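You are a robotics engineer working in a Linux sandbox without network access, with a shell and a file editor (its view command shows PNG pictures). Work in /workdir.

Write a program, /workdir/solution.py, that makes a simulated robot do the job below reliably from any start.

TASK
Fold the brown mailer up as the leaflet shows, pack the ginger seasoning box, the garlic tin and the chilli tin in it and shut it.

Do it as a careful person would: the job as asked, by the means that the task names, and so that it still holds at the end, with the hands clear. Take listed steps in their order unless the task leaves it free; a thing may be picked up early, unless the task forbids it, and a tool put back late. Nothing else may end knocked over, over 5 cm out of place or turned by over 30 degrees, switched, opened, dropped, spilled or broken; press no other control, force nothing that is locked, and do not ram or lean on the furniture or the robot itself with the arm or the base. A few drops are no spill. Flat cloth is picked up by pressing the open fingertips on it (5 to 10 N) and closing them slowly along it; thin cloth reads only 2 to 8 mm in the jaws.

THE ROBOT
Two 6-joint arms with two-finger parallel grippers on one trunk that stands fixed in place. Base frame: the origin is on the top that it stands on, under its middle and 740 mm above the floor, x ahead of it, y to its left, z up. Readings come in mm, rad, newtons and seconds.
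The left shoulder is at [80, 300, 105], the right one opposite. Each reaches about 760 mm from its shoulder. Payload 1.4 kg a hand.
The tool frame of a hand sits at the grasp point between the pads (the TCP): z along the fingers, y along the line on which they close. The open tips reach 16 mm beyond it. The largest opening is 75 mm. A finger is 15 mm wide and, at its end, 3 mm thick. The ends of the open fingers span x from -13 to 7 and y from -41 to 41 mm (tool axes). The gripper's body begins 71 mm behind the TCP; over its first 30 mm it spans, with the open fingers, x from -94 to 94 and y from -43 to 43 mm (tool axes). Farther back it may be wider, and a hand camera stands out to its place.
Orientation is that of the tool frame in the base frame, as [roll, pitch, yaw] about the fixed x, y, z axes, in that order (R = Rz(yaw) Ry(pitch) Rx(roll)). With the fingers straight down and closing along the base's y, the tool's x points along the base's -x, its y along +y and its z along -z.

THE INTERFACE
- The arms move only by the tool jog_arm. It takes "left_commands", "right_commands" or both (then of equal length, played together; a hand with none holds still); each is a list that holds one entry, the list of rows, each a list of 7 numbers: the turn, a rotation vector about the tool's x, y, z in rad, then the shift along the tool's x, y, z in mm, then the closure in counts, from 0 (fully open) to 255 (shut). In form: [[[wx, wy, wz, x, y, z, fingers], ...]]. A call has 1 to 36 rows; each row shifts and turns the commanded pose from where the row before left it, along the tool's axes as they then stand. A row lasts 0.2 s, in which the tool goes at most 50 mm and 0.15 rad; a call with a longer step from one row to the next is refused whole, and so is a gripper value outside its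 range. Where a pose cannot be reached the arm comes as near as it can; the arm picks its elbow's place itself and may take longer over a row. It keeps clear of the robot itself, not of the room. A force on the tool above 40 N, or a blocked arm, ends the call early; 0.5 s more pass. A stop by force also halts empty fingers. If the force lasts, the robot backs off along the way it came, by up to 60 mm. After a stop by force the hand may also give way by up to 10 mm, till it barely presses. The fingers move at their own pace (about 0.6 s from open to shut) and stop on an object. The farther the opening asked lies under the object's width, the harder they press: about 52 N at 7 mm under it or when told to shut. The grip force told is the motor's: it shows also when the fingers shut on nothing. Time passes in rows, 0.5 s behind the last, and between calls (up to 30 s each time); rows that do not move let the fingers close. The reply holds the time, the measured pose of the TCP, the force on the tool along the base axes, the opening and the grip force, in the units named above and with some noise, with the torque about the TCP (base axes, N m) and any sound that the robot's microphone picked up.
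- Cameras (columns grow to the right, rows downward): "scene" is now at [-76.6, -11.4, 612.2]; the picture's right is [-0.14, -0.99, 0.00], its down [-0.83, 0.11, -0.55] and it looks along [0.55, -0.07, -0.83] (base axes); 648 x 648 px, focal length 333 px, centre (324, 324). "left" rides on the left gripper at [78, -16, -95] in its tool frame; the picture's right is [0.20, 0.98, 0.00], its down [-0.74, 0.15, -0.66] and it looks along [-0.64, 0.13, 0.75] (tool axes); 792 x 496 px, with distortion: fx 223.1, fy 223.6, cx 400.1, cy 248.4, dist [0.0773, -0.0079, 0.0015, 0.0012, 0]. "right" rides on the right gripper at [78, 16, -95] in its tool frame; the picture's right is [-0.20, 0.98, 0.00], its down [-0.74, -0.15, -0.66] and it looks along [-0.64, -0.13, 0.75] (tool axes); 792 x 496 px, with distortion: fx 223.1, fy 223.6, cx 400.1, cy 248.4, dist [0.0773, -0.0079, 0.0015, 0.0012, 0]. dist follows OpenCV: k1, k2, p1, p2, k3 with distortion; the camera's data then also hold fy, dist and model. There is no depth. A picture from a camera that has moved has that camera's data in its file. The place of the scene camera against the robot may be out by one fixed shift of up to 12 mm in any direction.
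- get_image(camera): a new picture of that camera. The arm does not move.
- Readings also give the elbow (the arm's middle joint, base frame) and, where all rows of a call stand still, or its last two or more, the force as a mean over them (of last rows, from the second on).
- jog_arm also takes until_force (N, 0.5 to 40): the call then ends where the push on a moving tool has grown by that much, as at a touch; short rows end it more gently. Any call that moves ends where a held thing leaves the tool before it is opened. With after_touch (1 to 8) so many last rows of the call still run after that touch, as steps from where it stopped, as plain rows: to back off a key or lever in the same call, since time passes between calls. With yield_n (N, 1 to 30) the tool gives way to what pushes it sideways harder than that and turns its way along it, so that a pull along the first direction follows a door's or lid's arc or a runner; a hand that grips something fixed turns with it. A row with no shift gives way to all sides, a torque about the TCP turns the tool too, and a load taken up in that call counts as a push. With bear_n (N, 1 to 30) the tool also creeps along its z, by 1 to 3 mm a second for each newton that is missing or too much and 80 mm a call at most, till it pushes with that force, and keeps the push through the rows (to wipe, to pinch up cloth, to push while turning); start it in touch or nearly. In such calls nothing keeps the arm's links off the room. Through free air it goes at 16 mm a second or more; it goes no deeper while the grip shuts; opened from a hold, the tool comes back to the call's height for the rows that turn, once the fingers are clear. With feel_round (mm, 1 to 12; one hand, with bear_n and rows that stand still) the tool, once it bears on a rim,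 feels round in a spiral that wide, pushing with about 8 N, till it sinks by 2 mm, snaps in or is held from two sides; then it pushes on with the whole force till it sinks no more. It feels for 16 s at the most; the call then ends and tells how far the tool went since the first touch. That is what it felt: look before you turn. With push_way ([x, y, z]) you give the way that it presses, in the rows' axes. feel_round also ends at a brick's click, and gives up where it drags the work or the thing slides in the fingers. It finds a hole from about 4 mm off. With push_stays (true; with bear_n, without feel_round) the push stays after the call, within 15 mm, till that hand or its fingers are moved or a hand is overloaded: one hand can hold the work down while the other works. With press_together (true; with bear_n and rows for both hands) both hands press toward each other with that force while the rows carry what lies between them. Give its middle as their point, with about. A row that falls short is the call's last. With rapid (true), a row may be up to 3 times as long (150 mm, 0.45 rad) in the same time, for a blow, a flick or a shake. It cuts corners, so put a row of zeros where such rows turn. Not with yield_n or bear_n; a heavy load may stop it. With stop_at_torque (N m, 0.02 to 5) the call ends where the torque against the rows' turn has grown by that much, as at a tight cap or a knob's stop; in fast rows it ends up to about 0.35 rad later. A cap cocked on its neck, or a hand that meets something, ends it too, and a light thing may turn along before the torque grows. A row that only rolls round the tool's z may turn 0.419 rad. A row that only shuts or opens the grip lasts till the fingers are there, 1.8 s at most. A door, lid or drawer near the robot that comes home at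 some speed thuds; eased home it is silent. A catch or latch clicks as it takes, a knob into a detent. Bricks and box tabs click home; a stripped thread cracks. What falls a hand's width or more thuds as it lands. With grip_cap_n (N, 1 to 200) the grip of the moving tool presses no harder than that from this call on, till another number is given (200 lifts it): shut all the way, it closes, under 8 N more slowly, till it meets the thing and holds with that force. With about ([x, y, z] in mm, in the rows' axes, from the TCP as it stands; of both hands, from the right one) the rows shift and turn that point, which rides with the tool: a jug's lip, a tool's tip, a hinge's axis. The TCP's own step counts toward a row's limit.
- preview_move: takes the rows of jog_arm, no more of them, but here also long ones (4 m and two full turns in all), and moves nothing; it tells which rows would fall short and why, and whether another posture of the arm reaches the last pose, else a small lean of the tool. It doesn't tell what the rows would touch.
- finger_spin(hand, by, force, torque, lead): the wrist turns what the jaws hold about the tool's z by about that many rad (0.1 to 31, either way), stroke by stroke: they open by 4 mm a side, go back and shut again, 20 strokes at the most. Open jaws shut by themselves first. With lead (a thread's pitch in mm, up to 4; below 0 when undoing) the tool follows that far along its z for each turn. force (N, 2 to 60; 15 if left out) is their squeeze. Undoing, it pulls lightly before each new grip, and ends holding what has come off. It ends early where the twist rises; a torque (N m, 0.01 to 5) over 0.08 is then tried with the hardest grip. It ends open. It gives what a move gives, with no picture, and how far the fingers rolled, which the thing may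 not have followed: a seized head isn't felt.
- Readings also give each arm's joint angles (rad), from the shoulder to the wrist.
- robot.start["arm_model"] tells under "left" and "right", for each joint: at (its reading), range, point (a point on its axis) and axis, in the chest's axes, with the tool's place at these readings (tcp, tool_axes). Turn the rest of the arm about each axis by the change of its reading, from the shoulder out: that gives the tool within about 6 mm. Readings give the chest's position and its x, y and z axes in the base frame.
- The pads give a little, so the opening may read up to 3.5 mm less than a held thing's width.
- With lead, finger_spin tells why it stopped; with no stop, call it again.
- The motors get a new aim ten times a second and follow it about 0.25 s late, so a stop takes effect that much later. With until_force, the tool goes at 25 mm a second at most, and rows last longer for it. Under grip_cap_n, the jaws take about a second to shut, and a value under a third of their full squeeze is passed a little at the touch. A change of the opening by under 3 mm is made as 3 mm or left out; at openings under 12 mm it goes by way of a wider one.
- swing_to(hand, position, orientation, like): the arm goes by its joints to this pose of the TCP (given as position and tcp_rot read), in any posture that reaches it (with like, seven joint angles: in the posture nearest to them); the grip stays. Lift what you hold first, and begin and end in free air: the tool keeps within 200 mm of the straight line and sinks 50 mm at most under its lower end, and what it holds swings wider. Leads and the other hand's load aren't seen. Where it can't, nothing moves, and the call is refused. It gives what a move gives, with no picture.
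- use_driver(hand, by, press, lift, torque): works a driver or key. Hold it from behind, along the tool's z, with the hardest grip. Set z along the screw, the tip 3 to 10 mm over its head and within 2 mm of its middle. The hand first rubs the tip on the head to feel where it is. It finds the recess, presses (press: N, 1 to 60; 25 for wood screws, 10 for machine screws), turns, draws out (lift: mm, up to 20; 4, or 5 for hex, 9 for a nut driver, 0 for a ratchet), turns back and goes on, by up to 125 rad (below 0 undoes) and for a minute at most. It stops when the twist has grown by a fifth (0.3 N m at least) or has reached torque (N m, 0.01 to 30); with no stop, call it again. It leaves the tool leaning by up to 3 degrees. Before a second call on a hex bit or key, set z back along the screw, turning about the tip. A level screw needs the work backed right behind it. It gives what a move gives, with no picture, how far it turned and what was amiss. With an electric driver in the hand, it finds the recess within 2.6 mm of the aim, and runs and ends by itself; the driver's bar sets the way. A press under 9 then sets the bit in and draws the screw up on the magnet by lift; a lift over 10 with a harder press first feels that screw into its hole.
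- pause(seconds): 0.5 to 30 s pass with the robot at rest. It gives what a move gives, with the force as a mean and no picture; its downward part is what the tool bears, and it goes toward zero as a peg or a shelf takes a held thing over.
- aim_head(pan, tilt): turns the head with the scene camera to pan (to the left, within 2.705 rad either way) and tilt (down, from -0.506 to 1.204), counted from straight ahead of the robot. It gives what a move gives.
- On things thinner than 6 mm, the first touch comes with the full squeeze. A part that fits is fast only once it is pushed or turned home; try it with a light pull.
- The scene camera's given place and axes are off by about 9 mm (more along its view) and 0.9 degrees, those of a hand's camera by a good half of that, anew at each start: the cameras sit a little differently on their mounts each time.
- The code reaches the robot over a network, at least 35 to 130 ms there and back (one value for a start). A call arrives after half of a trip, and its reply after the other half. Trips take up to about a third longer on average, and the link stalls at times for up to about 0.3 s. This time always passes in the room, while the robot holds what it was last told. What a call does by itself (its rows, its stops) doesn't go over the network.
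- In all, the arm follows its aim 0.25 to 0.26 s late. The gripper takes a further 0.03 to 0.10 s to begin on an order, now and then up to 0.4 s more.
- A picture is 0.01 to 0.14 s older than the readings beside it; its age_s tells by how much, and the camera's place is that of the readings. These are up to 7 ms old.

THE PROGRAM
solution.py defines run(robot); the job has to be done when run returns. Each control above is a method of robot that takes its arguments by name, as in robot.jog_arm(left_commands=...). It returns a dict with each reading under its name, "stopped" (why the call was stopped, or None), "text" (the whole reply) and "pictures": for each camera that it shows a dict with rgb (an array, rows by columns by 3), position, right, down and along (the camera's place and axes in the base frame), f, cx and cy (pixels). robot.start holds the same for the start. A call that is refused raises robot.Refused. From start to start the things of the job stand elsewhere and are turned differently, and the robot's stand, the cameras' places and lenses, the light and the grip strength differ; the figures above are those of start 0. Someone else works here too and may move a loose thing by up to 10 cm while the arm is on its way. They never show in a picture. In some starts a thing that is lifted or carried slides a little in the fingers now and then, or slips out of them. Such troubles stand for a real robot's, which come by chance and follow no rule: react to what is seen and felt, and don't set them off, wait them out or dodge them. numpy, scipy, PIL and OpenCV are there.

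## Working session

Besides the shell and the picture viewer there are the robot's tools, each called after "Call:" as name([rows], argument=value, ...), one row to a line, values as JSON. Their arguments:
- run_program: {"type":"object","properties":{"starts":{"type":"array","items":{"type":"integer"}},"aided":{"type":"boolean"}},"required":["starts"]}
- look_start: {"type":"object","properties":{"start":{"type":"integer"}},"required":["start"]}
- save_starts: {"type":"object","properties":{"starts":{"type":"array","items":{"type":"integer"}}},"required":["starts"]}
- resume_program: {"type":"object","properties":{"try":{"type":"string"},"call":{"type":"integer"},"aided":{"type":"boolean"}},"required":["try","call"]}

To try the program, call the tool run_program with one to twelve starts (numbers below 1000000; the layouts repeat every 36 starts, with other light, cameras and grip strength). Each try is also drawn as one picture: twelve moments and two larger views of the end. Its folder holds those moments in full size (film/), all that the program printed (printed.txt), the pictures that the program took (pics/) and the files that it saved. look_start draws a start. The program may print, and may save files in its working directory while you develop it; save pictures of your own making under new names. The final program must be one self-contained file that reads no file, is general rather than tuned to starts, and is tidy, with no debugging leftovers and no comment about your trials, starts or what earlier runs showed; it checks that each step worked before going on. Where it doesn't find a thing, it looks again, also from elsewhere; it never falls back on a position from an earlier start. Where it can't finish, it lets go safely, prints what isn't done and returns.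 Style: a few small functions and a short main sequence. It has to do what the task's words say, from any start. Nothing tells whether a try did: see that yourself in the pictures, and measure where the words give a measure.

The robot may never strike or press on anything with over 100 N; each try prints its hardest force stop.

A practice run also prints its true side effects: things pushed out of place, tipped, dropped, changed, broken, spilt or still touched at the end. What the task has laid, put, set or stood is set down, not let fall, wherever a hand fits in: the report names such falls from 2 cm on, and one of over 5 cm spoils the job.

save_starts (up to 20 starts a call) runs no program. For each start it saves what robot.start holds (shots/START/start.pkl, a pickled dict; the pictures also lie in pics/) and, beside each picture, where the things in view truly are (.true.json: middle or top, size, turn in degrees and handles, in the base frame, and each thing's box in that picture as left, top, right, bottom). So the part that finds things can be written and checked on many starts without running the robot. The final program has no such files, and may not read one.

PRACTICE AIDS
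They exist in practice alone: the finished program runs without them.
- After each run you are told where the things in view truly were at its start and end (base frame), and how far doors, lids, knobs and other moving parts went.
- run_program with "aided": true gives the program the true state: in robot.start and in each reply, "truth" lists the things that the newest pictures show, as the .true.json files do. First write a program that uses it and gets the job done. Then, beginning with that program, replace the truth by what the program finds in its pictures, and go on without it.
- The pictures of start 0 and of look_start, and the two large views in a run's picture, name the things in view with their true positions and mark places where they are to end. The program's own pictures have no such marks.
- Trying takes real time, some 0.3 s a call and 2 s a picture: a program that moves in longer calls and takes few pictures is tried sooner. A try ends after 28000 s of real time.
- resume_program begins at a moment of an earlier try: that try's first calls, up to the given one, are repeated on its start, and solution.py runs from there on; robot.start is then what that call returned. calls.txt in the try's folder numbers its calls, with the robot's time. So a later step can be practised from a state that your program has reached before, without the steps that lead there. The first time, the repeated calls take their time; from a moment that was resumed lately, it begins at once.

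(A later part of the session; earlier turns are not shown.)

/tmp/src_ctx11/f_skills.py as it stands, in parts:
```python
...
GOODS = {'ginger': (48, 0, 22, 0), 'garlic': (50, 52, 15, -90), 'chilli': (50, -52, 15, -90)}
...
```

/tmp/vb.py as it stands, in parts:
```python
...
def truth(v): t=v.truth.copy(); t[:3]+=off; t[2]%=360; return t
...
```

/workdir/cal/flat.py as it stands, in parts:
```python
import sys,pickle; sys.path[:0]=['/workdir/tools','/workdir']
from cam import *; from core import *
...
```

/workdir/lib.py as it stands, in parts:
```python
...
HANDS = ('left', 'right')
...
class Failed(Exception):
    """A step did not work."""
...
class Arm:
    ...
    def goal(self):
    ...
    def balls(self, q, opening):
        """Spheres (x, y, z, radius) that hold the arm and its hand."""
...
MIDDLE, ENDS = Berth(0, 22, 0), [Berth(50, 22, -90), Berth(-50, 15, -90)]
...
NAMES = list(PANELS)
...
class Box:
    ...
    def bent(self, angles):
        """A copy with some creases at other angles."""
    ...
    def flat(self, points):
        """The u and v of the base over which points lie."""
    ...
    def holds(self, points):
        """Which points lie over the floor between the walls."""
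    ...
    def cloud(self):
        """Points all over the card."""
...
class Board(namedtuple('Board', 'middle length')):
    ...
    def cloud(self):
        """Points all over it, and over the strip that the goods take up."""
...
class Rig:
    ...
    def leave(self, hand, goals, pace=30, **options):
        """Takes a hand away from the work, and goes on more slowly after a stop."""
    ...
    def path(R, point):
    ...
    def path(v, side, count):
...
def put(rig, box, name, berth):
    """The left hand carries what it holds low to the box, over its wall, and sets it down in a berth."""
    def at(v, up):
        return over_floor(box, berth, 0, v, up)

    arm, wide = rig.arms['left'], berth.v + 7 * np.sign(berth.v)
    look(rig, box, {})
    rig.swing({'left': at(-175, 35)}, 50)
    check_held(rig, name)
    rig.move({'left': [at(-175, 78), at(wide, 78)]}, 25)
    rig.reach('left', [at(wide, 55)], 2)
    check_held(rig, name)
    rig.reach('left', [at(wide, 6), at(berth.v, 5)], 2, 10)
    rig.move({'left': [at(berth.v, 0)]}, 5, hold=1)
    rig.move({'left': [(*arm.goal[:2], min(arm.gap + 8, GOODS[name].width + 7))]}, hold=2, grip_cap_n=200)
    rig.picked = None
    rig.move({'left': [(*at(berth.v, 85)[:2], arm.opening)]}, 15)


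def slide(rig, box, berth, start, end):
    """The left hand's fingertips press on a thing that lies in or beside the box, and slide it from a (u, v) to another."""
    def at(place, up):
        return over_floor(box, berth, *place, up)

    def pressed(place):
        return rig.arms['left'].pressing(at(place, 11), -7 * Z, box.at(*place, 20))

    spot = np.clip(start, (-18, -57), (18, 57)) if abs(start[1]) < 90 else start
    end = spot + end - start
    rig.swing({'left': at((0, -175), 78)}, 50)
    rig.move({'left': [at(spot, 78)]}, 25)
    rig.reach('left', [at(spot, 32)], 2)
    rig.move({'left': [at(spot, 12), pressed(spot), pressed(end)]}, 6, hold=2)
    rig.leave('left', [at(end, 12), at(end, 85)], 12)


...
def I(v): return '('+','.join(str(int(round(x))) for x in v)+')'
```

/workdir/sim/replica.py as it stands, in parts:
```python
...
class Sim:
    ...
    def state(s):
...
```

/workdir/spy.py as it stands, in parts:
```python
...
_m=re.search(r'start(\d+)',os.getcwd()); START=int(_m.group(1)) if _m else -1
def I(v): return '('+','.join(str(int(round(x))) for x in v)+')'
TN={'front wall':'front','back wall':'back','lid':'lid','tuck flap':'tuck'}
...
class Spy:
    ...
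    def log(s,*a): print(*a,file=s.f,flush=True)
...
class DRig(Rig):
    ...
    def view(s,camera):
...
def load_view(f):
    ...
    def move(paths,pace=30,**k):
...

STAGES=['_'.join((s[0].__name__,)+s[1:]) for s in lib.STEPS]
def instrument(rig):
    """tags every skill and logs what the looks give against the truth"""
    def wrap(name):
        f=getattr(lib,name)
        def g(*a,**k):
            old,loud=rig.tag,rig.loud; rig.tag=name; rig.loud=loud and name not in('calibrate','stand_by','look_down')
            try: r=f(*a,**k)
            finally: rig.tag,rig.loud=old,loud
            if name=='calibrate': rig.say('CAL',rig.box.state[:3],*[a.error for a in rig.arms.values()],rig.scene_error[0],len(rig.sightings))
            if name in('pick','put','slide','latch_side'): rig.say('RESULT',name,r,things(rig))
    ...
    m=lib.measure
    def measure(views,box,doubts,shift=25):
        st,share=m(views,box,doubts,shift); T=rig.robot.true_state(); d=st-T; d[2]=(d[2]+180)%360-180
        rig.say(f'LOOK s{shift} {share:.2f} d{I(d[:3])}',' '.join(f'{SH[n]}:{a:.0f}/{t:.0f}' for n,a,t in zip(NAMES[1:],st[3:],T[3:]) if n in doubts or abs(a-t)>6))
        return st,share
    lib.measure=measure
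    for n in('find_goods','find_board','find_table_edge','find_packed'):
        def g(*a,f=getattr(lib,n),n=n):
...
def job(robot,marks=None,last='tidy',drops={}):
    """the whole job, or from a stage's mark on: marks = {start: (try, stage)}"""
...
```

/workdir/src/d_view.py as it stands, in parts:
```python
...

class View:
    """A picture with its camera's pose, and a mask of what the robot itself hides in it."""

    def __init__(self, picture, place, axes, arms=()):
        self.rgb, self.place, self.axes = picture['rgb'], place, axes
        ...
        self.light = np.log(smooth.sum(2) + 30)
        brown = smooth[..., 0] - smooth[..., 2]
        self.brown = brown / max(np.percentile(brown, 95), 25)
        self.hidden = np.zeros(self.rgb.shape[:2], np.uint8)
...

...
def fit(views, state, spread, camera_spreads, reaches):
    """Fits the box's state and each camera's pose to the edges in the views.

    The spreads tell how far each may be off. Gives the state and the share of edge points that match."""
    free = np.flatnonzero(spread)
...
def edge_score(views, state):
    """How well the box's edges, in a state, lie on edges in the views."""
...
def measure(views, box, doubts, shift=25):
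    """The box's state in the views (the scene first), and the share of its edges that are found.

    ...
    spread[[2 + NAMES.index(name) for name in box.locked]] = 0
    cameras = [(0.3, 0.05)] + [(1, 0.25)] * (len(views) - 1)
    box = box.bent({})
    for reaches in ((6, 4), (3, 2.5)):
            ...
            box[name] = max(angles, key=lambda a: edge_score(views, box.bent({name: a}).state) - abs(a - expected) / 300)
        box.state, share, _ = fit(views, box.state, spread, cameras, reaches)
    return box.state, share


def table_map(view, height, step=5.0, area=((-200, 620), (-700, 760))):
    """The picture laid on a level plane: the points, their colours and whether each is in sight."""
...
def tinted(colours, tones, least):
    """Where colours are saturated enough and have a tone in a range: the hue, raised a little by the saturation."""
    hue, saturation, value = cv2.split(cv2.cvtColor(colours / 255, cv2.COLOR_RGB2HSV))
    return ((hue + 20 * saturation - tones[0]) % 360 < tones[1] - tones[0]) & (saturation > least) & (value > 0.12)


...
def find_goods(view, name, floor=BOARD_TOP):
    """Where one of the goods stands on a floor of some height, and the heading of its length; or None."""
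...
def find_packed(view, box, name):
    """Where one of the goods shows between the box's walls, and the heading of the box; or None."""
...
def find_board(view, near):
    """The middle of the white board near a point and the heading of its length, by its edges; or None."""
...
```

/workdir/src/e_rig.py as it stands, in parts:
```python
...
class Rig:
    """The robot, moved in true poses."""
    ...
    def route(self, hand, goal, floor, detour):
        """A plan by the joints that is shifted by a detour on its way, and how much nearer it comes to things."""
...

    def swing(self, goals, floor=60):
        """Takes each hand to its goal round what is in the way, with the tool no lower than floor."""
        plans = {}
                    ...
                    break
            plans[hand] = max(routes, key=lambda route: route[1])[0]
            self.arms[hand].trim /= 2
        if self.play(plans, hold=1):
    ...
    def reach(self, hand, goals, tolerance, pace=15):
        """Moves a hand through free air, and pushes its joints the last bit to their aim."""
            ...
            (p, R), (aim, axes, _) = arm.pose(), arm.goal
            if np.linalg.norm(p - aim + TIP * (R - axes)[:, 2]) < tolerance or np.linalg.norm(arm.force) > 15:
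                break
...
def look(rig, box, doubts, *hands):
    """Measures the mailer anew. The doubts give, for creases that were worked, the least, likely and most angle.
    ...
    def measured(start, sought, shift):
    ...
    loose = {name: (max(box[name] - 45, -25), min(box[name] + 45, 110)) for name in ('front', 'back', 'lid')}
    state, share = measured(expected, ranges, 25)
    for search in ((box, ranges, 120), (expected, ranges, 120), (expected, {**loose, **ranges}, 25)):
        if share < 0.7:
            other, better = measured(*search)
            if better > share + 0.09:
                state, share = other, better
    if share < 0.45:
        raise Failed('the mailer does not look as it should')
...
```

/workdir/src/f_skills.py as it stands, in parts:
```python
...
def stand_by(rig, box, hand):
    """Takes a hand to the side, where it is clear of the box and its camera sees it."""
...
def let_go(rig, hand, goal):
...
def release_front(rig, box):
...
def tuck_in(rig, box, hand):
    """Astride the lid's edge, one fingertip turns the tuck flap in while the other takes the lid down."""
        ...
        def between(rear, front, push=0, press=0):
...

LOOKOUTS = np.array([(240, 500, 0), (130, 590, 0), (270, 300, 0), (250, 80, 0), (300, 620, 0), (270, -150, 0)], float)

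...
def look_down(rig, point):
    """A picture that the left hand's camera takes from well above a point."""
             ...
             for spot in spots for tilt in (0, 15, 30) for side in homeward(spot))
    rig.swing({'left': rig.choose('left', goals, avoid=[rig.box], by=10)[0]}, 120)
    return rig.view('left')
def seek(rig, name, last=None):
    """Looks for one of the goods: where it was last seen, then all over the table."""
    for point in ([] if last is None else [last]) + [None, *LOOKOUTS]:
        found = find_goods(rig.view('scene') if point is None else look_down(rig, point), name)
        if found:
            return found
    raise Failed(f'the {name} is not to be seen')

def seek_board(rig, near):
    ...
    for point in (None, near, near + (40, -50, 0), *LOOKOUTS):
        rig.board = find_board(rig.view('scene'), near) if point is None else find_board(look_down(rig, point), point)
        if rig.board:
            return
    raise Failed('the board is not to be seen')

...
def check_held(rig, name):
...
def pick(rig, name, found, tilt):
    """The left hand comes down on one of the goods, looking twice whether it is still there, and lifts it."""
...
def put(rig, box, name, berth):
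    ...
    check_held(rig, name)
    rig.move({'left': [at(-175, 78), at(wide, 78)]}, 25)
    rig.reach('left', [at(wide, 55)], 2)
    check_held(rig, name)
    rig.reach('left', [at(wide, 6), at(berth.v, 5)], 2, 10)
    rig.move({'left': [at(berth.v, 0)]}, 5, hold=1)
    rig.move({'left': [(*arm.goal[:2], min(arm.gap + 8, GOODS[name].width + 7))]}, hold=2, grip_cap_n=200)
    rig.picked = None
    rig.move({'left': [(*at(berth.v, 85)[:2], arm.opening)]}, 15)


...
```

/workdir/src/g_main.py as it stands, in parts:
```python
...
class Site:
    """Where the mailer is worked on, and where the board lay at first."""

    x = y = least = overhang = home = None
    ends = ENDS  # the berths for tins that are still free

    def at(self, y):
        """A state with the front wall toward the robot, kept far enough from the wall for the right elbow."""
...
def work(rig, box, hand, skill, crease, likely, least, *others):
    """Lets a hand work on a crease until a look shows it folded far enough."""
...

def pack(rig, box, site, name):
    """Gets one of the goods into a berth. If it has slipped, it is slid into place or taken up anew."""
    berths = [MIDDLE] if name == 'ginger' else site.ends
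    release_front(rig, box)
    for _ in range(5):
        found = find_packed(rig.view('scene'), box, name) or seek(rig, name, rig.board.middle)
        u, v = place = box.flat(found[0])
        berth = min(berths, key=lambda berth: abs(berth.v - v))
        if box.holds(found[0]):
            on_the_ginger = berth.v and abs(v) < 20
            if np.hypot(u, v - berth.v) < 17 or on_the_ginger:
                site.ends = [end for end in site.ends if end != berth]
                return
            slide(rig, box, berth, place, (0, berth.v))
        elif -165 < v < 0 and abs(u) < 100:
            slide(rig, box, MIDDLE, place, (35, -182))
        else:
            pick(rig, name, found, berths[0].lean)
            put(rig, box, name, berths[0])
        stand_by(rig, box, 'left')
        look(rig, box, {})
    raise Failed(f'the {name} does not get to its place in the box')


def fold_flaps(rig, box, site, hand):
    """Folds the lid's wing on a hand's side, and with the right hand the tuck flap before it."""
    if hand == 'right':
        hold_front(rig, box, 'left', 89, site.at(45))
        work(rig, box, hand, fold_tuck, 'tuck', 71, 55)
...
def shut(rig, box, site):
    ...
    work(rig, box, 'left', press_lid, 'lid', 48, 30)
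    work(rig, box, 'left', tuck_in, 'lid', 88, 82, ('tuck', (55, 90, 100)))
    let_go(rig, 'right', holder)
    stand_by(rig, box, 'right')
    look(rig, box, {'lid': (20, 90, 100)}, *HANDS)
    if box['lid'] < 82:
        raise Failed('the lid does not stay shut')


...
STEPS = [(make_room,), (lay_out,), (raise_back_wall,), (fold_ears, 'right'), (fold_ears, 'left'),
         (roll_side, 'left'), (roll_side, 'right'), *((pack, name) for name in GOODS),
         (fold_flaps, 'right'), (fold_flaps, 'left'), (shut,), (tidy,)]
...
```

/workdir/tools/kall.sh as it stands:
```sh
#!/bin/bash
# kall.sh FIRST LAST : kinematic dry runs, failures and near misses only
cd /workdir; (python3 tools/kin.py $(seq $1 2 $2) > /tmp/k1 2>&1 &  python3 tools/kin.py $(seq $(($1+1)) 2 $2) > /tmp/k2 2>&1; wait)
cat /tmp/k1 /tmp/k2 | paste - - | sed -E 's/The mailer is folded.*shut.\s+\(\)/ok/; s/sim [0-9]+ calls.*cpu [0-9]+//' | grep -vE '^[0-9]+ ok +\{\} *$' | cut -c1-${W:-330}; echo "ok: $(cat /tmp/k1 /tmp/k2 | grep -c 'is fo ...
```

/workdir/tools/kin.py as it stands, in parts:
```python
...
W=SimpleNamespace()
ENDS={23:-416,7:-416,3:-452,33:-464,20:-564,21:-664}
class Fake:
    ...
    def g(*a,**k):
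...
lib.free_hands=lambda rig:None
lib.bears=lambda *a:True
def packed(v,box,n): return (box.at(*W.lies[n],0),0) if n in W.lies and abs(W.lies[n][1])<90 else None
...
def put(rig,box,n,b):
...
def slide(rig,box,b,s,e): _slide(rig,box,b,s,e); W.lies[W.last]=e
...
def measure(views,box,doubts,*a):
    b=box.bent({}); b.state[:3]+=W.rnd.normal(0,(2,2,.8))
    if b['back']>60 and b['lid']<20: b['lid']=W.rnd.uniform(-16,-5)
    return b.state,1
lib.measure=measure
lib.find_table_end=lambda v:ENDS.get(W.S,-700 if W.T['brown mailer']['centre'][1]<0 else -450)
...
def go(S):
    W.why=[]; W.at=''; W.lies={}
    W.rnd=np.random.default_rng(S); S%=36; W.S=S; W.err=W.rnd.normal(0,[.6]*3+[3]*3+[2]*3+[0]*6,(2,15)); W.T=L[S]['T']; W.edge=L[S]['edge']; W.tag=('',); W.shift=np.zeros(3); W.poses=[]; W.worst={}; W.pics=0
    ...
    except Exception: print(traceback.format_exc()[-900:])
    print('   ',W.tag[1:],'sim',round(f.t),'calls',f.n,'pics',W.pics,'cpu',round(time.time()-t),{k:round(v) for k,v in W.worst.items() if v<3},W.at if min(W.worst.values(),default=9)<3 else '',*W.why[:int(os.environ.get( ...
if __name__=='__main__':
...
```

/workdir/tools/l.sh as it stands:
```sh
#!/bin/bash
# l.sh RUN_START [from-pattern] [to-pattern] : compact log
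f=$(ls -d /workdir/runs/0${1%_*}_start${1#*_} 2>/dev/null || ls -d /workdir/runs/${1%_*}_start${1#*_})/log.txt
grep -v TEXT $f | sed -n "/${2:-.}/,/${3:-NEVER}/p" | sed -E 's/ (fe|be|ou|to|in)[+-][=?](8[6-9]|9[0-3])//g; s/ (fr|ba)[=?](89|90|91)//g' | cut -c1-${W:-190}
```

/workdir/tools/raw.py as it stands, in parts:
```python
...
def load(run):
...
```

View /workdir/out/a.png

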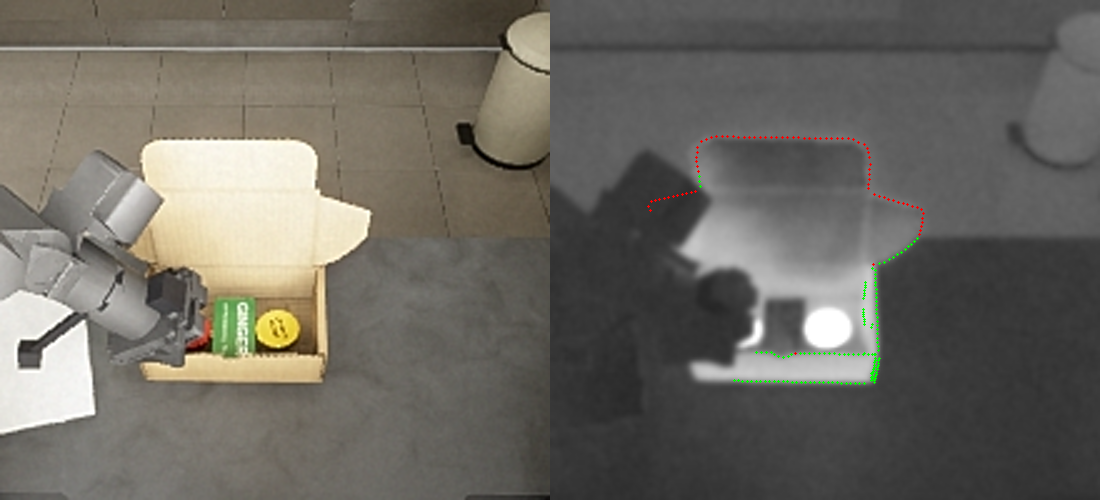

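```bash
cd /workdir; W=200 tools/l.sh 54_139 'MARK shut' 'MARK end' | cut -c1-175; echo; W=200 tools/l.sh 54_142 'MARK shut' 'MARK end' | grep "tuck_in\|LOOK" | cut -c1-175
```

```text
#536 t=877 MARK shut | T(262,-34,2)179 tu=63 wi+=92 wi-?93
#537 hold_front R(200,-26,39) e(-1,-4,-1) F(1,1,0) g2  | T(255,30,2)180 tu?63 wi+=92 wi-=93
#538 hold_front R(199,-27,36) e(4,12,9) F(0,-2,18) g2  | T(255,31,2)180 tu?63 wi+=92 wi-=93
#539 t=884 LOOK s25 0.80 d(2,-1,0)  | T(255,31,2)180 tu?63 wi+=92 wi-=93
#540 release_front R(202,-21,129) e(3,1,-1) F(-1,-1,-2) g40  | T(255,31,2)180 tu=63 wi+=92 wi-=93
#544 t=890 LOOK s25 0.93 d(1,-2,0) fr:89/90 | T(255,31,2)180 tu=63 wi+=92 wi-=93
#547 hold_rim R(258,-108,169) e(2,-3,-1) F(-1,-1,-1) g0  | T(255,31,2)180 tu=63 wi+=92 wi-=93
#548 hold_rim R(256,-66,70) e(0,-2,-1) F(0,0,0) g0  | T(255,31,2)180 tu=63 wi+=92 wi-=93
#549 hold_rim R(257,-65,71) e(1,0,0) F(-1,0,-1) g0  | T(255,31,2)180 tu=63 wi+=92 wi-=93
#550 hold_rim R(256,-69,60) e(-1,11,14) F(2,-2,13) g0  | T(255,31,2)180 tu=63 wi+=92 wi-=93
#551 t=900 LOOK s25 0.91 d(1,-2,0)  | T(255,31,2)180 tu=63 wi+=92 wi-=93
#554 press_lid L(340,33,202) e(2,4,1) F(-3,2,-1) g0  | T(255,31,2)180 tu=63 wi+=92 wi-=93
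#556 press_lid L(230,32,92) e(6,2,3) F(2,0,2) g0  | T(255,31,2)180 li=75 tu=63 wi+=92 wi-=93
#557 press_lid L(267,29,195) e(3,1,1) F(-2,1,-2) g0  | T(255,31,2)180 li=45 tu=63 wi+=92 wi-=93
#562 t=921 LOOK s25 0.93 d(1,-1,0) li:46/45 | T(255,31,2)180 li=45 tu=63 wi+=92 wi-=93
#565 tuck_in L(225,32,182) e(1,3,2) F(-1,1,-1) g65  | T(255,31,2)180 li=45 tu=63 wi+=92 wi-=93
#566 tuck_in L(223,33,137) e(-1,3,3) F(2,0,1) g65  | T(255,31,2)180 li=45 tu=63 wi+=92 wi-=93
#567 tuck_in L(222,29,135) e(-2,0,0) F(1,0,1) g65  | T(255,31,2)180 li=45 tu=63 wi+=92 wi-=93
#568 tuck_in L(222,30,135) e(-1,0,0) F(0,-2,1) g65  | T(255,32,2)180 li=45 tu=63 wi+=92 wi-=93
#572 tuck_in L(202,32,70) e(22,-5,9) F(-1,6,28) g71  | T(255,32,2)180 li=80 tu=97 wi+=92 wi-=95
#573 tuck_in L(194,31,139) e(6,1,-2) F(-1,1,-2) g71  | T(255,32,2)180 li=80 tu=98 wi+=92 wi-=95
#578 t=962 LOOK s25 0.80 d(1,-1,0) li:93/80 tu:85/98 | T(255,32,2)180 li=80 tu=98 wi+=92 wi-=94
#579 shut R(259,-64,71) e(3,1,2) F(0,0,-1) g0  | T(255,32,2)180 li=80 tu=98 wi+=92 wi-=93
#580 shut R(265,-112,187) e(9,-1,-1) F(0,0,-1) g0  | T(255,32,2)180 li=80 tu=98 wi+=92 wi-=93
#586 t=970 LOOK s25 0.76 d(1,-2,0) li:93/80 tu:85/98 | T(255,32,2)180 li=80 tu=98 wi+=92 wi-=93
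#586 t=970 MARK tidy | T(255,32,2)180 li=80 tu=98 wi+=92 wi-=93
#586 t=970 MARK end | T(255,32,2)180 li=80 tu=98 wi+=92 wi-=93

#513 t=791 LOOK s25 0.83 d(1,-1,0)  | T(267,31,2)180 tu=63 wi+=92 wi-=94
#518 t=797 LOOK s25 0.93 d(1,-1,0) fr:89/90 | T(267,31,2)180 tu=63 wi+=92 wi-=94
#525 t=807 LOOK s25 0.93 d(1,-1,0)  | T(267,31,2)180 tu=63 wi+=92 wi-=94
#536 t=827 LOOK s25 0.90 d(1,-1,0) li:45/43 | T(267,31,2)180 li=43 tu=63 wi+=92 wi-=94
#539 tuck_in L(236,31,181) e(0,1,-1) F(-1,2,-1) g65  | T(267,31,2)180 li=43 tu=63 wi+=92 wi-=94
#540 tuck_in L(236,30,137) e(-1,-1,1) F(2,-2,1) g65  | T(267,31,2)180 li=43 tu=63 wi+=92 wi-=94
#544 tuck_in L(198,34,63) e(8,-4,3) F(2,0,8) g71  | T(266,32,2)180 li=91 tu=88 wi+=92 wi-=94
#545 tuck_in L(202,31,142) e(3,1,1) F(-1,0,-2) g71  | T(266,32,2)180 li=91 tu=88 wi+=92 wi-=94
#550 t=864 LOOK s25 0.85 d(1,-1,1) li:113/91 tu:73/88 | T(266,32,2)180 li=91 tu=88 wi+=92 wi-=94
#558 t=873 LOOK s25 0.81 d(1,-1,1) li:96/91 tu:82/88 | T(266,32,2)180 li=91 tu=88 wi+=92 wi-=94
```

```bash
cd /workdir; grep -h "RESULT p\|find_packed\|PRINT" runs/054_start139/log.txt | sed -E 's/ fr[=?].*//; s/ B\(.*\| / /; s/ B\(.*//' | cut -c1-150; python3 - <<'EOF'
import sys; sys.path.insert(0,'/workdir')
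from spy import *
import glob
for n in (544,551,562,578):
    f=[x for x in sorted(glob.glob('runs/054_start139/v/*.pkl')) if int(x[-8:-4])>=n-2][0]
    v=load_view(f); print(f[-8:],v.camera,{k[:6]:(t['centre'],t['yaw'],t['tilt']) for k,t in v.all.items() if k[:2] in('gi','ga','ch')},v.truth[:3])
EOF
python3 tools/v.py -k 2 -n 3 -c 200 170 440 370 54_139:544,561,584
```

```text
#359 FIND find_packed ginger None gi(166,572,17)116 ga(85,533,17)116 ch(4,493,17)116
#378 t=649 RESULT pick None gi(166,574,46)116t1 ga(85,533,17)116 ch(4,493,17)116 T(271,7,2)181
#390 t=669 RESULT put None gi(272,7,12)1 ga(85,533,17)116 ch(4,493,17)116 T(271,7,2)181
#397 FIND find_packed ginger ('(282,4,0)', 181) gi(272,7,12)1 ga(85,533,17)116 ch(4,493,17)116
#398 FIND find_packed garlic None gi(272,7,12)1 ga(85,533,17)116 ch(4,493,17)116
#417 t=694 RESULT pick None gi(272,7,12)1 ga(85,536,46)116t1 ch(4,493,17)116 T(271,7,2)181
#429 t=716 RESULT put None gi(272,10,12)2 ga(274,-41,12)-58 ch(4,493,17)116 T(271,7,2)181
#435 FIND find_packed garlic ('(275,-43,0)', 181) gi(272,10,12)2 ga(274,-41,12)-58 ch(4,493,17)116
#436 FIND find_packed chilli None gi(272,10,12)2 ga(274,-41,12)-58 ch(4,493,17)116
#456 t=743 RESULT pick None gi(272,10,12)2 ga(274,-41,12)-58 ch(1,495,46)116t1 T(271,7,2)181
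#471 t=767 RESULT put None gi(272,11,12)2 ga(274,-40,12)-59 ch(268,72,12)-82 T(271,8,2)181
#477 FIND find_packed chilli ('(269,69,0)', 181) gi(272,11,12)2 ga(274,-40,12)-59 ch(268,72,12)-82
0544.pkl scene {'ginger': ([255.0, 35.0, 12.0], 1.0, 0), 'garlic': ([257.0, -17.0, 12.0], -60.0, 0), 'chilli': ([252.0, 96.0, 12.0], -82.0, 0)} [ 255.   31. -180.]
0551.pkl scene {'ginger': ([255.0, 35.0, 12.0], 1.0, 0), 'garlic': ([257.0, -17.0, 12.0], -60.0, 0), 'chilli': ([252.0, 96.0, 12.0], -82.0, 0)} [ 255.   31. -180.]
0561.pkl scene {'ginger': ([255.0, 35.0, 12.0], 1.0, 0), 'garlic': ([257.0, -16.0, 12.0], -60.0, 0), 'chilli': ([252.0, 96.0, 12.0], -82.0, 0)} [ 255.   31. -180.]
0577.pkl scene {'ginger': ([256.0, 35.0, 12.0], 0.0, 0), 'garlic': ([257.0, -16.0, 12.0], -60.0, 0), 'chilli': ([252.0, 95.0, 12.0], -83.0, 0)} [ 255.   32. -180.]
```

View /workdir/out/a.png

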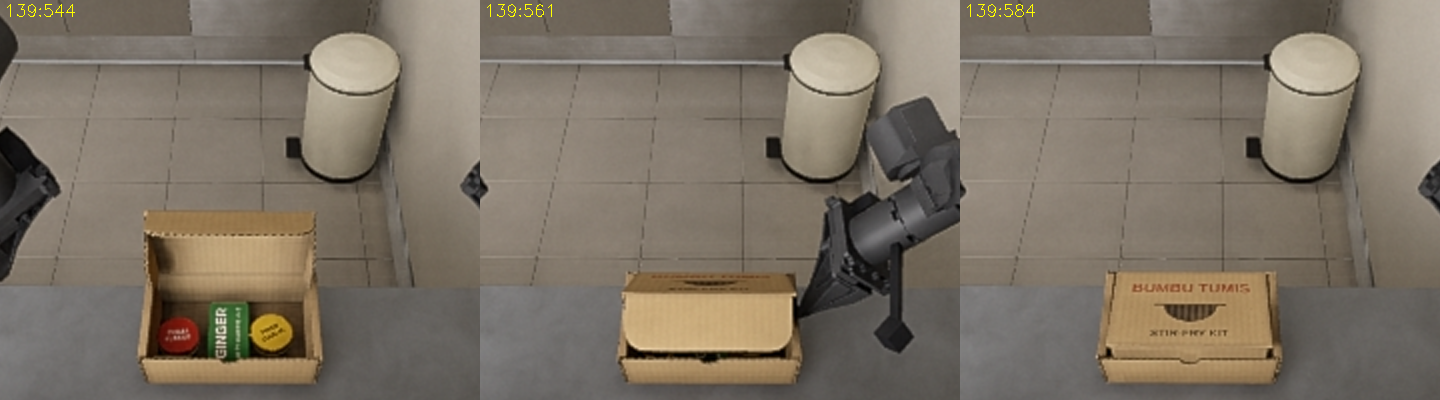

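```bash
cd /workdir; W=200 tools/l.sh 54_139 'MARK pack_chilli' 'MARK fold' | sed -E 's/ \| T.*//; s/gi\(.*ch\(/ch(/' | cut -c1-100 | tail -n +5; python3 - <<'EOF'
import glob,re,numpy as np
for name,k in(('ginger','gi'),('garlic','ga'),('chilli','ch')):
    o=[]
    for f in sorted(glob.glob('runs/05[34]_start*/log.txt')):
        L=[l for l in open(f) if 'MARK fold_flaps_right' in l or 'RESULT put' in l]
        if len(L)<4: continue
        l=L[-2]; m=re.search(k+r'\((-?\d+),(-?\d+)',l); t=re.search(r'T\((-?\d+),(-?\d+)',l)
        o.append(f"{int(t[1])-int(m[1])},{int(t[2])-int(m[2])}")
    print(name,*o)
EOF
```

```text
#444 FIND find_goods chilli ('(-5,499,8)', 90) ch(4,493,17)116 B(85,533,4)116
#447 pick L(-4,498,84) e(0,3,-1) F(0,2,1) g75 
#448 pick L(-5,499,40) e(-1,4,-1) F(0,0,1) g75 
#449 pick L(-3,496,40) e(1,1,-1) F(-1,1,0) g75 
#450 FIND find_goods chilli ('(-4,501,8)', 90) ch(4,493,17)116 B(85,533,4)116
#451 pick L(-2,492,14) e(2,-3,-1) F(1,1,11) g75 
#452 pick L(-2,493,14) e(2,-2,-1) F(2,-2,12) g75 
#453 pick L(-3,493,15) e(1,-2,0) F(2,0,5) g75 
#454 pick L(-3,493,14) e(1,-2,0) F(2,-4,6) g75 
#455 pick L(-8,502,15) e(-4,6,0) F(1,-1,0) g49 
#456 pick L(-7,505,45) e(-3,9,2) F(0,1,-2) g49 
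#456 t=743 RESULT pick None ch(1,495,46)116t1 B(85,533,4)116
#457 t=743 LOOK s25 0.94 d(2,-3,0) 
#461 put L(269,188,45) e(0,5,0) F(1,1,1) g49 
#462 put L(273,70,91) e(2,5,4) F(-1,1,-1) g49 
#463 put L(270,74,67) e(-1,9,2) F(-2,1,4) g49 
#464 put L(272,64,64) e(0,-1,-1) F(-1,2,-2) g49 
#465 put L(274,54,14) e(3,-4,-1) F(-1,0,1) g49 
#466 put L(274,54,14) e(3,-4,-1) F(1,0,-1) g49 
#467 put L(273,57,15) e(2,-1,0) F(0,0,-2) g49 
#468 put L(272,58,15) e(1,0,1) F(0,0,0) g49 
#469 put L(268,62,11) e(-3,4,1) F(1,-1,-1) g49 
#470 put L(269,61,11) e(-2,3,1) F(0,-1,0) g57 
#471 put L(271,60,96) e(0,2,2) F(0,0,-2) g57 
#471 t=767 RESULT put None ch(268,72,12)-82 B(85,533,4)116
#476 t=771 LOOK s25 0.95 d(2,-3,0) 
#477 FIND find_packed chilli ('(269,69,0)', 181) ch(268,72,12)-82 B(85,533,4)116
#477 t=771 MARK fold_flaps_right
ginger 1,-3 -2,-5 -2,2 -3,0 -1,-6 -4,-3 -1,-1 -1,0 0,0 0,-1 -3,-1 -2,-5 -1,-3 2,-2 -2,1
garlic -3,46 -3,45 0,55 0,51 -4,43 -1,46 -3,48 0,49 -2,50 -3,49 -2,48 -2,44 -3,48 -1,49 0,51
chilli 1,-52 2,-56 -2,-46 1,-50 -2,-55 -2,-52 -1,-54 2,-53 -1,-51 2,-52 1,-49 -1,-54 3,-64 1,-51 2,-48
```

```bash
cd /workdir; cat > /tmp/e3.py <<'EOF'
import sys; sys.path.insert(0,'/workdir/tools'); from ed import *
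sub('src/d_view.py',[
("""        brown = smooth[..., 0] - smooth[..., 2]
""","""        smooth += 0.03 * np.maximum(smooth - 200, 0) ** 2  # gives glaring card its colour back
        brown = smooth[..., 0] - smooth[..., 2]
"""),
("& (saturation > least) & (value > 0.12)","& (saturation > least) & (value > dark)"),
("""    hue, saturation, value = cv2.split(cv2.cvtColor(colours / 255, cv2.COLOR_RGB2HSV))
""","""    hue, saturation, value = cv2.split(cv2.cvtColor(colours / 255, cv2.COLOR_RGB2HSV))
    dark = min(0.25 * np.median(value[value > 0]), 0.12)
""")])
EOF
python3 /tmp/e3.py; python3 tools/build.py; python3 /tmp/fp.py; cat > /tmp/shut.py <<'EOF'
import sys,glob; sys.path.insert(0,'/workdir')
from spy import *
for d in sorted(glob.glob('runs/05[34]_start*')):
    m=[l for l in open(d+'/log.txt') if 'MARK tidy' in l]
    if not m or d.endswith('4_start108'): continue
    n=int(m[0].split()[0][1:]); fs=[f for f in sorted(glob.glob(d+'/v/*.pkl')) if int(f[-8:-4])<=n][-3:]
    V=[load_view(f) for f in fs]; assert V[0].camera=='scene'
    box=pickle.load(open(d+'/mark_tidy.pkl','rb'))[0]['box']
    def H(l,t=None): return box.bent({'back':90,'lid':l,'tuck':179-l if t is None else t,'wing+':92,'wing-':92}).state
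    st,sh,_=fit(V,H(91),np.r_[15,15,5,np.zeros(16)],[(.3,.05),(1,.25),(1,.25)],(6,4,3))
    box.state[:3]=st[:3]
    L=(64,70,76,79,82,85,88,91)
    print(d[5:],round(V[0].truth[2+NAMES.index('lid')]),f'{sh:.2f}',*[''.join(f'{edge_score([v],H(l)):4.0f}' for l in L)+' |' for v in V],f'out {edge_score(V,H(88,75))-edge_score(V,H(91)):.0f}')
EOF
python3 /tmp/shut.py
```

```text
151 [0.85] 1.0
146 [0.71] 1.0
153 [0.79] 1.0
153 [0.02, 0.0, 0.0, 0.0, 0.0, 0.0, 0.01, 0.0, 0.01] 1.0
147 [0.4] 1.0Traceback (most recent call last):
  File "/tmp/shut.py", line 10, in <module>
    st,sh,_=fit(V,H(91),np.r_[15,15,5,np.zeros(16)],[(.3,.05),(1,.25),(1,.25)],(6,4,3))
                  ~^^^^
  File "/tmp/shut.py", line 9, in H
    def H(l,t=None): return box.bent({'back':90,'lid':l,'tuck':179-l if t is None else t,'wing+':92,'wing-':92}).state
                            ~~~~~~~~^^^^^^^^^^^^^^^^^^^^^^^^^^^^^^^^^^^^^^^^^^^^^^^^^^^^^^^^^^^^^^^^^^^^^^^^^^^^
  File "/workdir/lib.py", line 314, in bent
    other.state, other.locked = self.state.copy(), self.locked
                                                   ^^^^^^^^^^^
AttributeError: 'Box' object has no attribute 'locked'. Did you mean: 'lock'?
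```

```bash
cd /workdir; sed -i 's/^def I(v)/Box.locked=frozenset()\ndef I(v)/' spy.py; python3 /tmp/shut.py
```

```text
053_start111 91 0.83   56  60  55  54  48  47  47  55 |   27  32  34  36  38  41  43  41 |   18  22  28  28  29  33  36  35 | out -45
053_start115 91 0.82   52  59  53  52  46  45  43  50 |   24  29  33  34  37  39  42  40 |   19  25  28  29  30  32  35  35 | out -46
053_start122 91 0.86   51  51  49  48  47  47  46  52 |   24  32  27  33  36  39  39  38 |   15  23  18  25  26  29  31  30 | out -37
053_start124 90 0.79   46  50  49  49  47  47  46  53 |   26  33  38  36  37  39  42  41 |   18  24  25  26  28  31  33  30 | out -39
053_start127 91 0.80   52  42  40  39  38  44  38  38 |   19  21  25  27  30  33  35  34 |  -10  -7  -3  -1   1   3   4   2 | out -22
053_start135 91 0.84   50  53  51  50  49  46  44  48 |   15  17  23  24  26  29  31  30 |   12  17  20  19  21  21  20  18 | out -39
053_start141 91 0.80   55  53  46  45  45  44  42  49 |   15  17  20  20  20  23  25  26 |   12  17  19  22  22  25  28  28 | out -36
054_start112 91 0.83   56  52  43  42  40  39  38  37 |   23  26  29  31  28  29  32  35 |   20  25  28  28  25  27  29  28 | out -29
054_start131 91 0.88   56  53  43  42  40  39  37  36 |   19  22  25  27  24  26  29  28 |   16  20  24  25  21  24  27  28 | out -23
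054_start139 80 0.78   49  50  42  41  40  38  38  36 |   26  31  35  36  30  27  24  27 |   26  33  37  38  32  30  26  30 | out -31
054_start142 91 0.76   52  49  40  38  37  36  35  34 |   16  20  22  23  22  24  27  26 |   18  22  22  24  22  25  27  28 | out -25
054_start144 91 0.78   52  51  42  40  39  38  37  35 |   15  17  20  22  23  26  28  27 |   16  21  22  22  21  20  19  18 | out -27
054_start149 91 0.82   47  47  39  38  36  35  33  33 |   22  29  28  29  27  29  31  29 |   13  18  19  20  19  22  25  23 | out -27
```

```bash
cd /workdir; cat > /tmp/e4.py <<'EOF'
import sys; sys.path.insert(0,'/workdir/tools'); from ed import *
sub('src/d_view.py',[
("def table_map(",'''def looks_shut(views, box):
    """Whether a shut lid fits the views (the scene first) better than one ajar or with its tuck flap outside."""
    def score(lid, tuck):
        return edge_score(views[1:], box.bent({'lid': lid, 'tuck': tuck}).state)

    box = box.bent({'lid': 91, 'tuck': 88})
    box.state, share, _ = fit(views, box.state, np.r_[15, 15, 5, np.zeros(16)], CAMERA_SPREADS, (6, 4, 3))
    others = [(lid, 179 - lid) for lid in range(58, 83, 3)] + [(lid, 72) for lid in (45, 65, 87)]
    return share > 0.55 and max(score(lid, 179 - lid) for lid in (86, 88, 91)) > max(score(*other) for other in others)


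def table_map('''),
("""    cameras = [(0.3, 0.05)] + [(1, 0.25)] * (len(views) - 1)
""",""),
("box.state, share, _ = fit(views, box.state, spread, cameras, reaches)\n    return box.state, share","box.state, *quality = fit(views, box.state, spread, CAMERA_SPREADS[:len(views)], reaches)\n    return box.state, *quality"),
("(the scene first), and the share of its edges that are found.","(the scene first), and the share and the number of edge points that are found."),
("Gives the state and the share of edge points that match.","Gives the state, and the share and the number of edge points that match."),
("\n\n\nclass View:","\nCAMERA_SPREADS = [(0.3, 0.05), (1, 0.25), (1, 0.25)]  # mm and degrees, for the scene camera and those of the hands\n\n\nclass View:")])
sub('src/e_rig.py',[
("    state, share = measured(expected, ranges, 25)\n","    state, share, matched = measured(expected, ranges, 25)\n"),
("""        if share < 0.7:
            other, better = measured(*search)
            if better > share + 0.09:
                state, share = other, better
""","""        if share < 0.7:
            other = measured(*search)
            if other[1] > share + 0.09 and other[2] > 1.1 * matched:
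                state, share, matched = other
"""),
("np.linalg.norm(arm.force) > 15","np.linalg.norm(arm.force) > 9"),
("def swing(self, goals, floor=60):\n        \"\"\"Takes each hand to its goal round what is in the way, with the tool no lower than floor.\"\"\"",
 "def swing(self, goals, floor=60, graze=np.inf):\n        \"\"\"Takes each hand to its goal round what is in the way, with the tool no lower than floor.\n\n        It does not set out on a way that comes more than graze nearer to things than its ends do.\"\"\""),
("""            plans[hand] = max(routes, key=lambda route: route[1])[0]
""","""            plans[hand], gap = max(routes, key=lambda route: route[1])
            if gap < -graze:
                raise Failed(f'the {hand} arm finds no free way')
""")])
sub('src/f_skills.py',[
(", (300, 620, 0), (270, -150, 0)], float)",", (300, 620, 0)], float)"),
("avoid=[rig.box], by=10)[0]}, 120)","avoid=[rig.box], by=10)[0]}, 120, graze=15)"),
("""        found = find_goods(rig.view('scene') if point is None else look_down(rig, point), name)
        if found:
            return found
""","""        with suppress(Failed):
            found = find_goods(rig.view('scene') if point is None else look_down(rig, point), name)
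            if found:
                return found
"""),
("""        rig.board = find_board(rig.view('scene'), near) if point is None else find_board(look_down(rig, point), point)
        if rig.board:
            return
""","""        with suppress(Failed):
            board = find_board(rig.view('scene'), near) if point is None else find_board(look_down(rig, point), point)
            if board:
                rig.board = board
                return
"""),
("""    rig.move({'left': [at(-175, 78), at(wide, 78)]}, 25)
    rig.reach('left', [at(wide, 55)], 2)
    check_held(rig, name)
    rig.reach('left', [at(wide, 6), at(berth.v, 5)], 2, 10)
    rig.move({'left': [at(berth.v, 0)]}, 5, hold=1)
    rig.move({'left': [(*arm.goal[:2], min(arm.gap + 8, GOODS[name].width + 7))]}, hold=2, grip_cap_n=200)
""","""    rig.move({'left': [at(-175, 78), at(wide, 78)]}, 25)
    check_held(rig, name)
    rig.reach('left', [at(wide, 36)], 2)
    check_held(rig, name)
    rig.reach('left', [at(wide, 6), at(berth.v, 5)], 2, 10)
    rig.move({'left': [at(berth.v, 0)]}, 5, hold=1)
    check_held(rig, name)
    rig.move({'left': [(*arm.goal[:2], GOODS[name].width + 7)]}, hold=2, grip_cap_n=200)
""")])
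between('src/g_main.py','def pack(','def fold_flaps(','''def pack(rig, box, site, name):
    """Gets one of the goods into a berth, clear of the lid's flaps. If it has slipped, it is slid or taken up anew."""
    taken = [berth for other, berth in site.berths.items() if other != name]
    berths = [MIDDLE] if name == 'ginger' else [end for end in ENDS if end not in taken]
    release_front(rig, box)
    for _ in range(5):
        found = find_packed(rig.view('scene'), box, name)
        if not found and name in site.berths:
            return  # it is hidden, but the fingers have felt it until they set it down
        found = found or seek(rig, name, rig.board.middle)
        u, v = place = box.flat(found[0])
        if box.holds(found[0]):
            berth = site.berths[name] = min(berths, key=lambda berth: abs(berth.v - v))
            if abs(u) < 22 and abs(v) < (56.5 if berth.v else 11):
                return
            slide(rig, box, berth, place, (0, 0.9 * berth.v))
        elif -165 < v < 0 and abs(u) < 100:
            slide(rig, box, MIDDLE, place, (35, -182))
        else:
            pick(rig, name, found, berths[0].lean)
            put(rig, box, name, berths[0])
            site.berths[name] = berths[0]
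        stand_by(rig, box, 'left')
        look(rig, box, {})
    raise Failed(f'the {name} does not get to its place in the box')


''')
sub('src/g_main.py',[
("""    \"\"\"Where the mailer is worked on, and where the board lay at first.\"\"\"

    x = y = least = overhang = home = None
    ends = ENDS  # the berths for tins that are still free
""","""    \"\"\"Where the mailer is worked on, where the board lay at first, and the berths of the goods that are packed.\"\"\"

    def __init__(self):
        self.x = self.y = self.least = self.overhang = self.home = None
        self.berths = {}
"""),
("""    work(rig, box, 'left', tuck_in, 'lid', 88, 82, ('tuck', (55, 90, 100)))
    let_go(rig, 'right', holder)
    stand_by(rig, box, 'right')
    look(rig, box, {'lid': (20, 90, 100)}, *HANDS)
    if box['lid'] < 82:
        raise Failed('the lid does not stay shut')
""","""    tuck_in(rig, box, 'left')
    stand_by(rig, box, 'left')
    let_go(rig, 'right', holder)
    stand_by(rig, box, 'right')
    if not looks_shut([rig.view(camera) for camera in ('scene', *HANDS)], box):
        look(rig, box, {'lid': (20, 60, 85), 'tuck': (55, 90, 125)}, *HANDS)
        raise Failed('the lid does not stay shut')
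    box['lid'], box['tuck'] = 91, 88
"""),
("*((pack, name) for name in GOODS),","*((pack, name) for name in (*GOODS, 'garlic')),")])
sub('spy.py',[
("st,share=m(views,box,doubts,shift);","st,share,good=m(views,box,doubts,shift);"),
("        return st,share\n","        return st,share,good\n"),
("'find_packed')","'find_packed','looks_shut')"),
("STAGES=['_'.join((s[0].__name__,)+s[1:]) for s in lib.STEPS]","STAGES=['_'.join((s[0].__name__,)+s[1:])+'2'*(s in lib.STEPS[:i]) for i,s in enumerate(lib.STEPS)]")])
sub('tools/kin.py',[
("    return b.state,1\n","    return b.state,1,300\n"),
("lib.bears=lambda *a:True","lib.bears=lib.looks_shut=lambda *a:True\n_route=Rig.route; _swing=Rig.swing\ndef route(s,h,*a):\n    r=_route(s,h,*a); W.best[h]=max(W.best.get(h,-999),r[1]); return r\ndef swing(s,*a,**k):\n    W.best={}; _swing(s,*a,**k); g=min(W.best.values())\n    if g<-12: W.graze.append((W.tag[1:],round(g)))\nRig.route,Rig.swing=route,swing"),
("W.lies={}","W.lies={}; W.graze=[]"),
("*W.why[:int(os.environ.get(\"N\",4))],","*W.why[:int(os.environ.get(\"N\",4))],*[f'{t[-1]}:{g}' for t,g in W.graze],"),
("uniform(-16,-5)","uniform(-12,0)")])
EOF
python3 /tmp/e4.py; python3 tools/build.py; timeout 560 tools/kall.sh 0 35 2>&1 | cut -c1-220
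```

```text
4 ok  {('roll_over', 'both'): 3, ('latch_side', 'both'): -1} (271,54,59)(219,-87,42)
10 ok  {}  stand_by:-17
16 ok  {('grip_front', 'left'): 2} 
18 ok  {}  stand_by:-12
22 ok  {}  stand_by:-23 stand_by:-23
26 ok  {}  stand_by:-17
34 ok  {('roll_over', 'both'): -1} (259,65,63)(216,-68,43)
3 ok  {}  stand_by:-18 stand_by:-23
5 ok  {}  stand_by:-15
9 ok  {}  stand_by:-21
13 ok  {}  stand_by:-15 stand_by:-22
15 ok  {('roll_over', 'both'): 2} (295,89,79)(214,-46,45) stand_by:-21
19 ok  {}  stand_by:-20
23 ok  {}  stand_by:-27 stand_by:-31 stand_by:-13
25 ok  {}  stand_by:-17 stand_by:-20
31 ok  {}  stand_by:-20
33 ok  {('roll_over', 'both'): 0, ('latch_side', 'both'): 0} (224,68,38)(271,-73,57)
35 ok  {('roll_over', 'both'): 3} (284,75,84)(209,-61,49)
ok: 36
```

```bash
cd /workdir; sed -i 's/slide(rig, box, berth, place, (0, 0.9 \* berth.v))/slide(rig, box, berth, place, (-5, 0.9 * berth.v))/' src/g_main.py; python3 tools/build.py; cat > /tmp/k3.py <<'EOF'
import sys; sys.path.insert(0,'/workdir/tools')
import kin; from kin import *
sw=Rig.swing
def swing(s,goals,*a,**k):
    n=len(W.graze); h=list(goals)[0]; p0=s.arms[h].goal[0]; q0=s.arms[h].aim
    pl=Rig.play; got={}
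    def play(t,plans,**k): got.update(plans); return pl(t,plans,**k)
    Rig.play=play; sw(s,goals,*a,**k); Rig.play=pl
    if len(W.graze)>n:
        B=np.array([s.arms[h].balls(*st)[7:] for st in got[h]]); C=s.box.cloud(); d,ix=cKDTree(C).query(B[...,:3]); g=d-B[...,3]; i,j=np.unravel_index(g.argmin(),g.shape)
        print('\n  ',W.graze[-1],h,I(p0),'->',I(goals[h][0]),'box',I(s.box.state[:3]),f'box gap {g.min():.0f} step {i}/{len(B)} ball {j+7} r{B[i,j,3]:.0f}',I(B[i,j,:3]),I(C[ix[i,j]]),'wall',round((B[...,1]-B[...,3]).min()-s.wall),end='')
Rig.swing=swing
for S in (23,3,22): go(S)
EOF
python3 /tmp/k3.py | cut -c1-250
```

```text
23 
   (('pack', 'ginger', 'stand_by'), -27) left (253,4,110) -> (280,274,170) box (263,4,179) box gap -7 step 3/10 ball 46 r26 (319,93,218) (335,83,216) wall 407
   (('pack', 'garlic', 'stand_by'), -31) left (262,-32,110) -> (280,278,170) box (263,8,179) box gap -16 step 3/11 ball 45 r26 (342,44,230) (351,41,229) wall 350
   (('pack', 'chilli', 'stand_by'), -13) left (271,68,110) -> (280,280,170) box (269,10,179) box gap -5 step 1/8 ball 45 r26 (323,78,219) (342,82,212) wall 439The mailer is folded, packed and shut.
    () sim 781 calls 533 pics 102 cpu 12 {}  stand_by:-27 stand_by:-31 stand_by:-13
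3 
   (('pack', 'ginger', 'stand_by'), -18) left (266,8,110) -> (240,278,170) box (276,8,182) box gap 2 step 3/10 ball 46 r26 (323,104,221) (347,91,216) wall 446
   (('pack', 'garlic', 'stand_by'), -23) left (269,-30,110) -> (240,280,170) box (268,10,182) box gap -19 step 3/12 ball 47 r26 (324,86,215) (331,86,213) wall 397The mailer is folded, packed and shut.
    () sim 785 calls 540 pics 102 cpu 12 {}  stand_by:-18 stand_by:-23
22 
   (('pack', 'ginger', 'stand_by'), -23) left (272,5,110) -> (242,275,170) box (282,5,180) box gap -9 step 1/9 ball 45 r26 (330,81,223) (347,80,226) wall 433
   (('pack', 'garlic', 'stand_by'), -23) left (283,-29,110) -> (283,281,170) box (283,11,179) box gap -20 step 3/12 ball 47 r26 (342,84,212) (348,84,213) wall 395The mailer is folded, packed and shut.
    () sim 795 calls 538 pics 102 cpu 11 {}  stand_by:-23 stand_by:-23
```

```bash
cd /workdir; cat > /tmp/e5.py <<'EOF'
import sys; sys.path.insert(0,'/workdir/tools'); from ed import *
sub('src/f_skills.py',[
("""    rig.move({'left': [(*at(berth.v, 85)[:2], arm.opening)]}, 15)
""","""    rig.leave('left', [(*at(v, 82)[:2], arm.opening) for v in (berth.v, -175)], 20)
"""),
("""[at(end, 12), at(end, 85)], 12)""","""[at(end, 12), at(end, 82), at((0, -175), 82)], 15)""")])
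EOF
python3 /tmp/e5.py; python3 tools/build.py; SLIP=1 timeout 560 tools/kall.sh 20 25 2>&1 | cut -c1-220; cp lib.py /tmp/lib_055.py; cat > solution.py <<'EOF'
import sys; sys.path.insert(0,'/workdir')
from spy import *
def run(robot):
    job(robot,drops={146:{'ginger':(5,-55,14)},156:{'garlic':(-10,-64,14),'chilli':(0,64,14)},157:{'chilli':(0,-128,14)},158:{'ginger':(0,-128,14),'chilli':(10,-64,14)}})
EOF
```

```text
ok: 6
```

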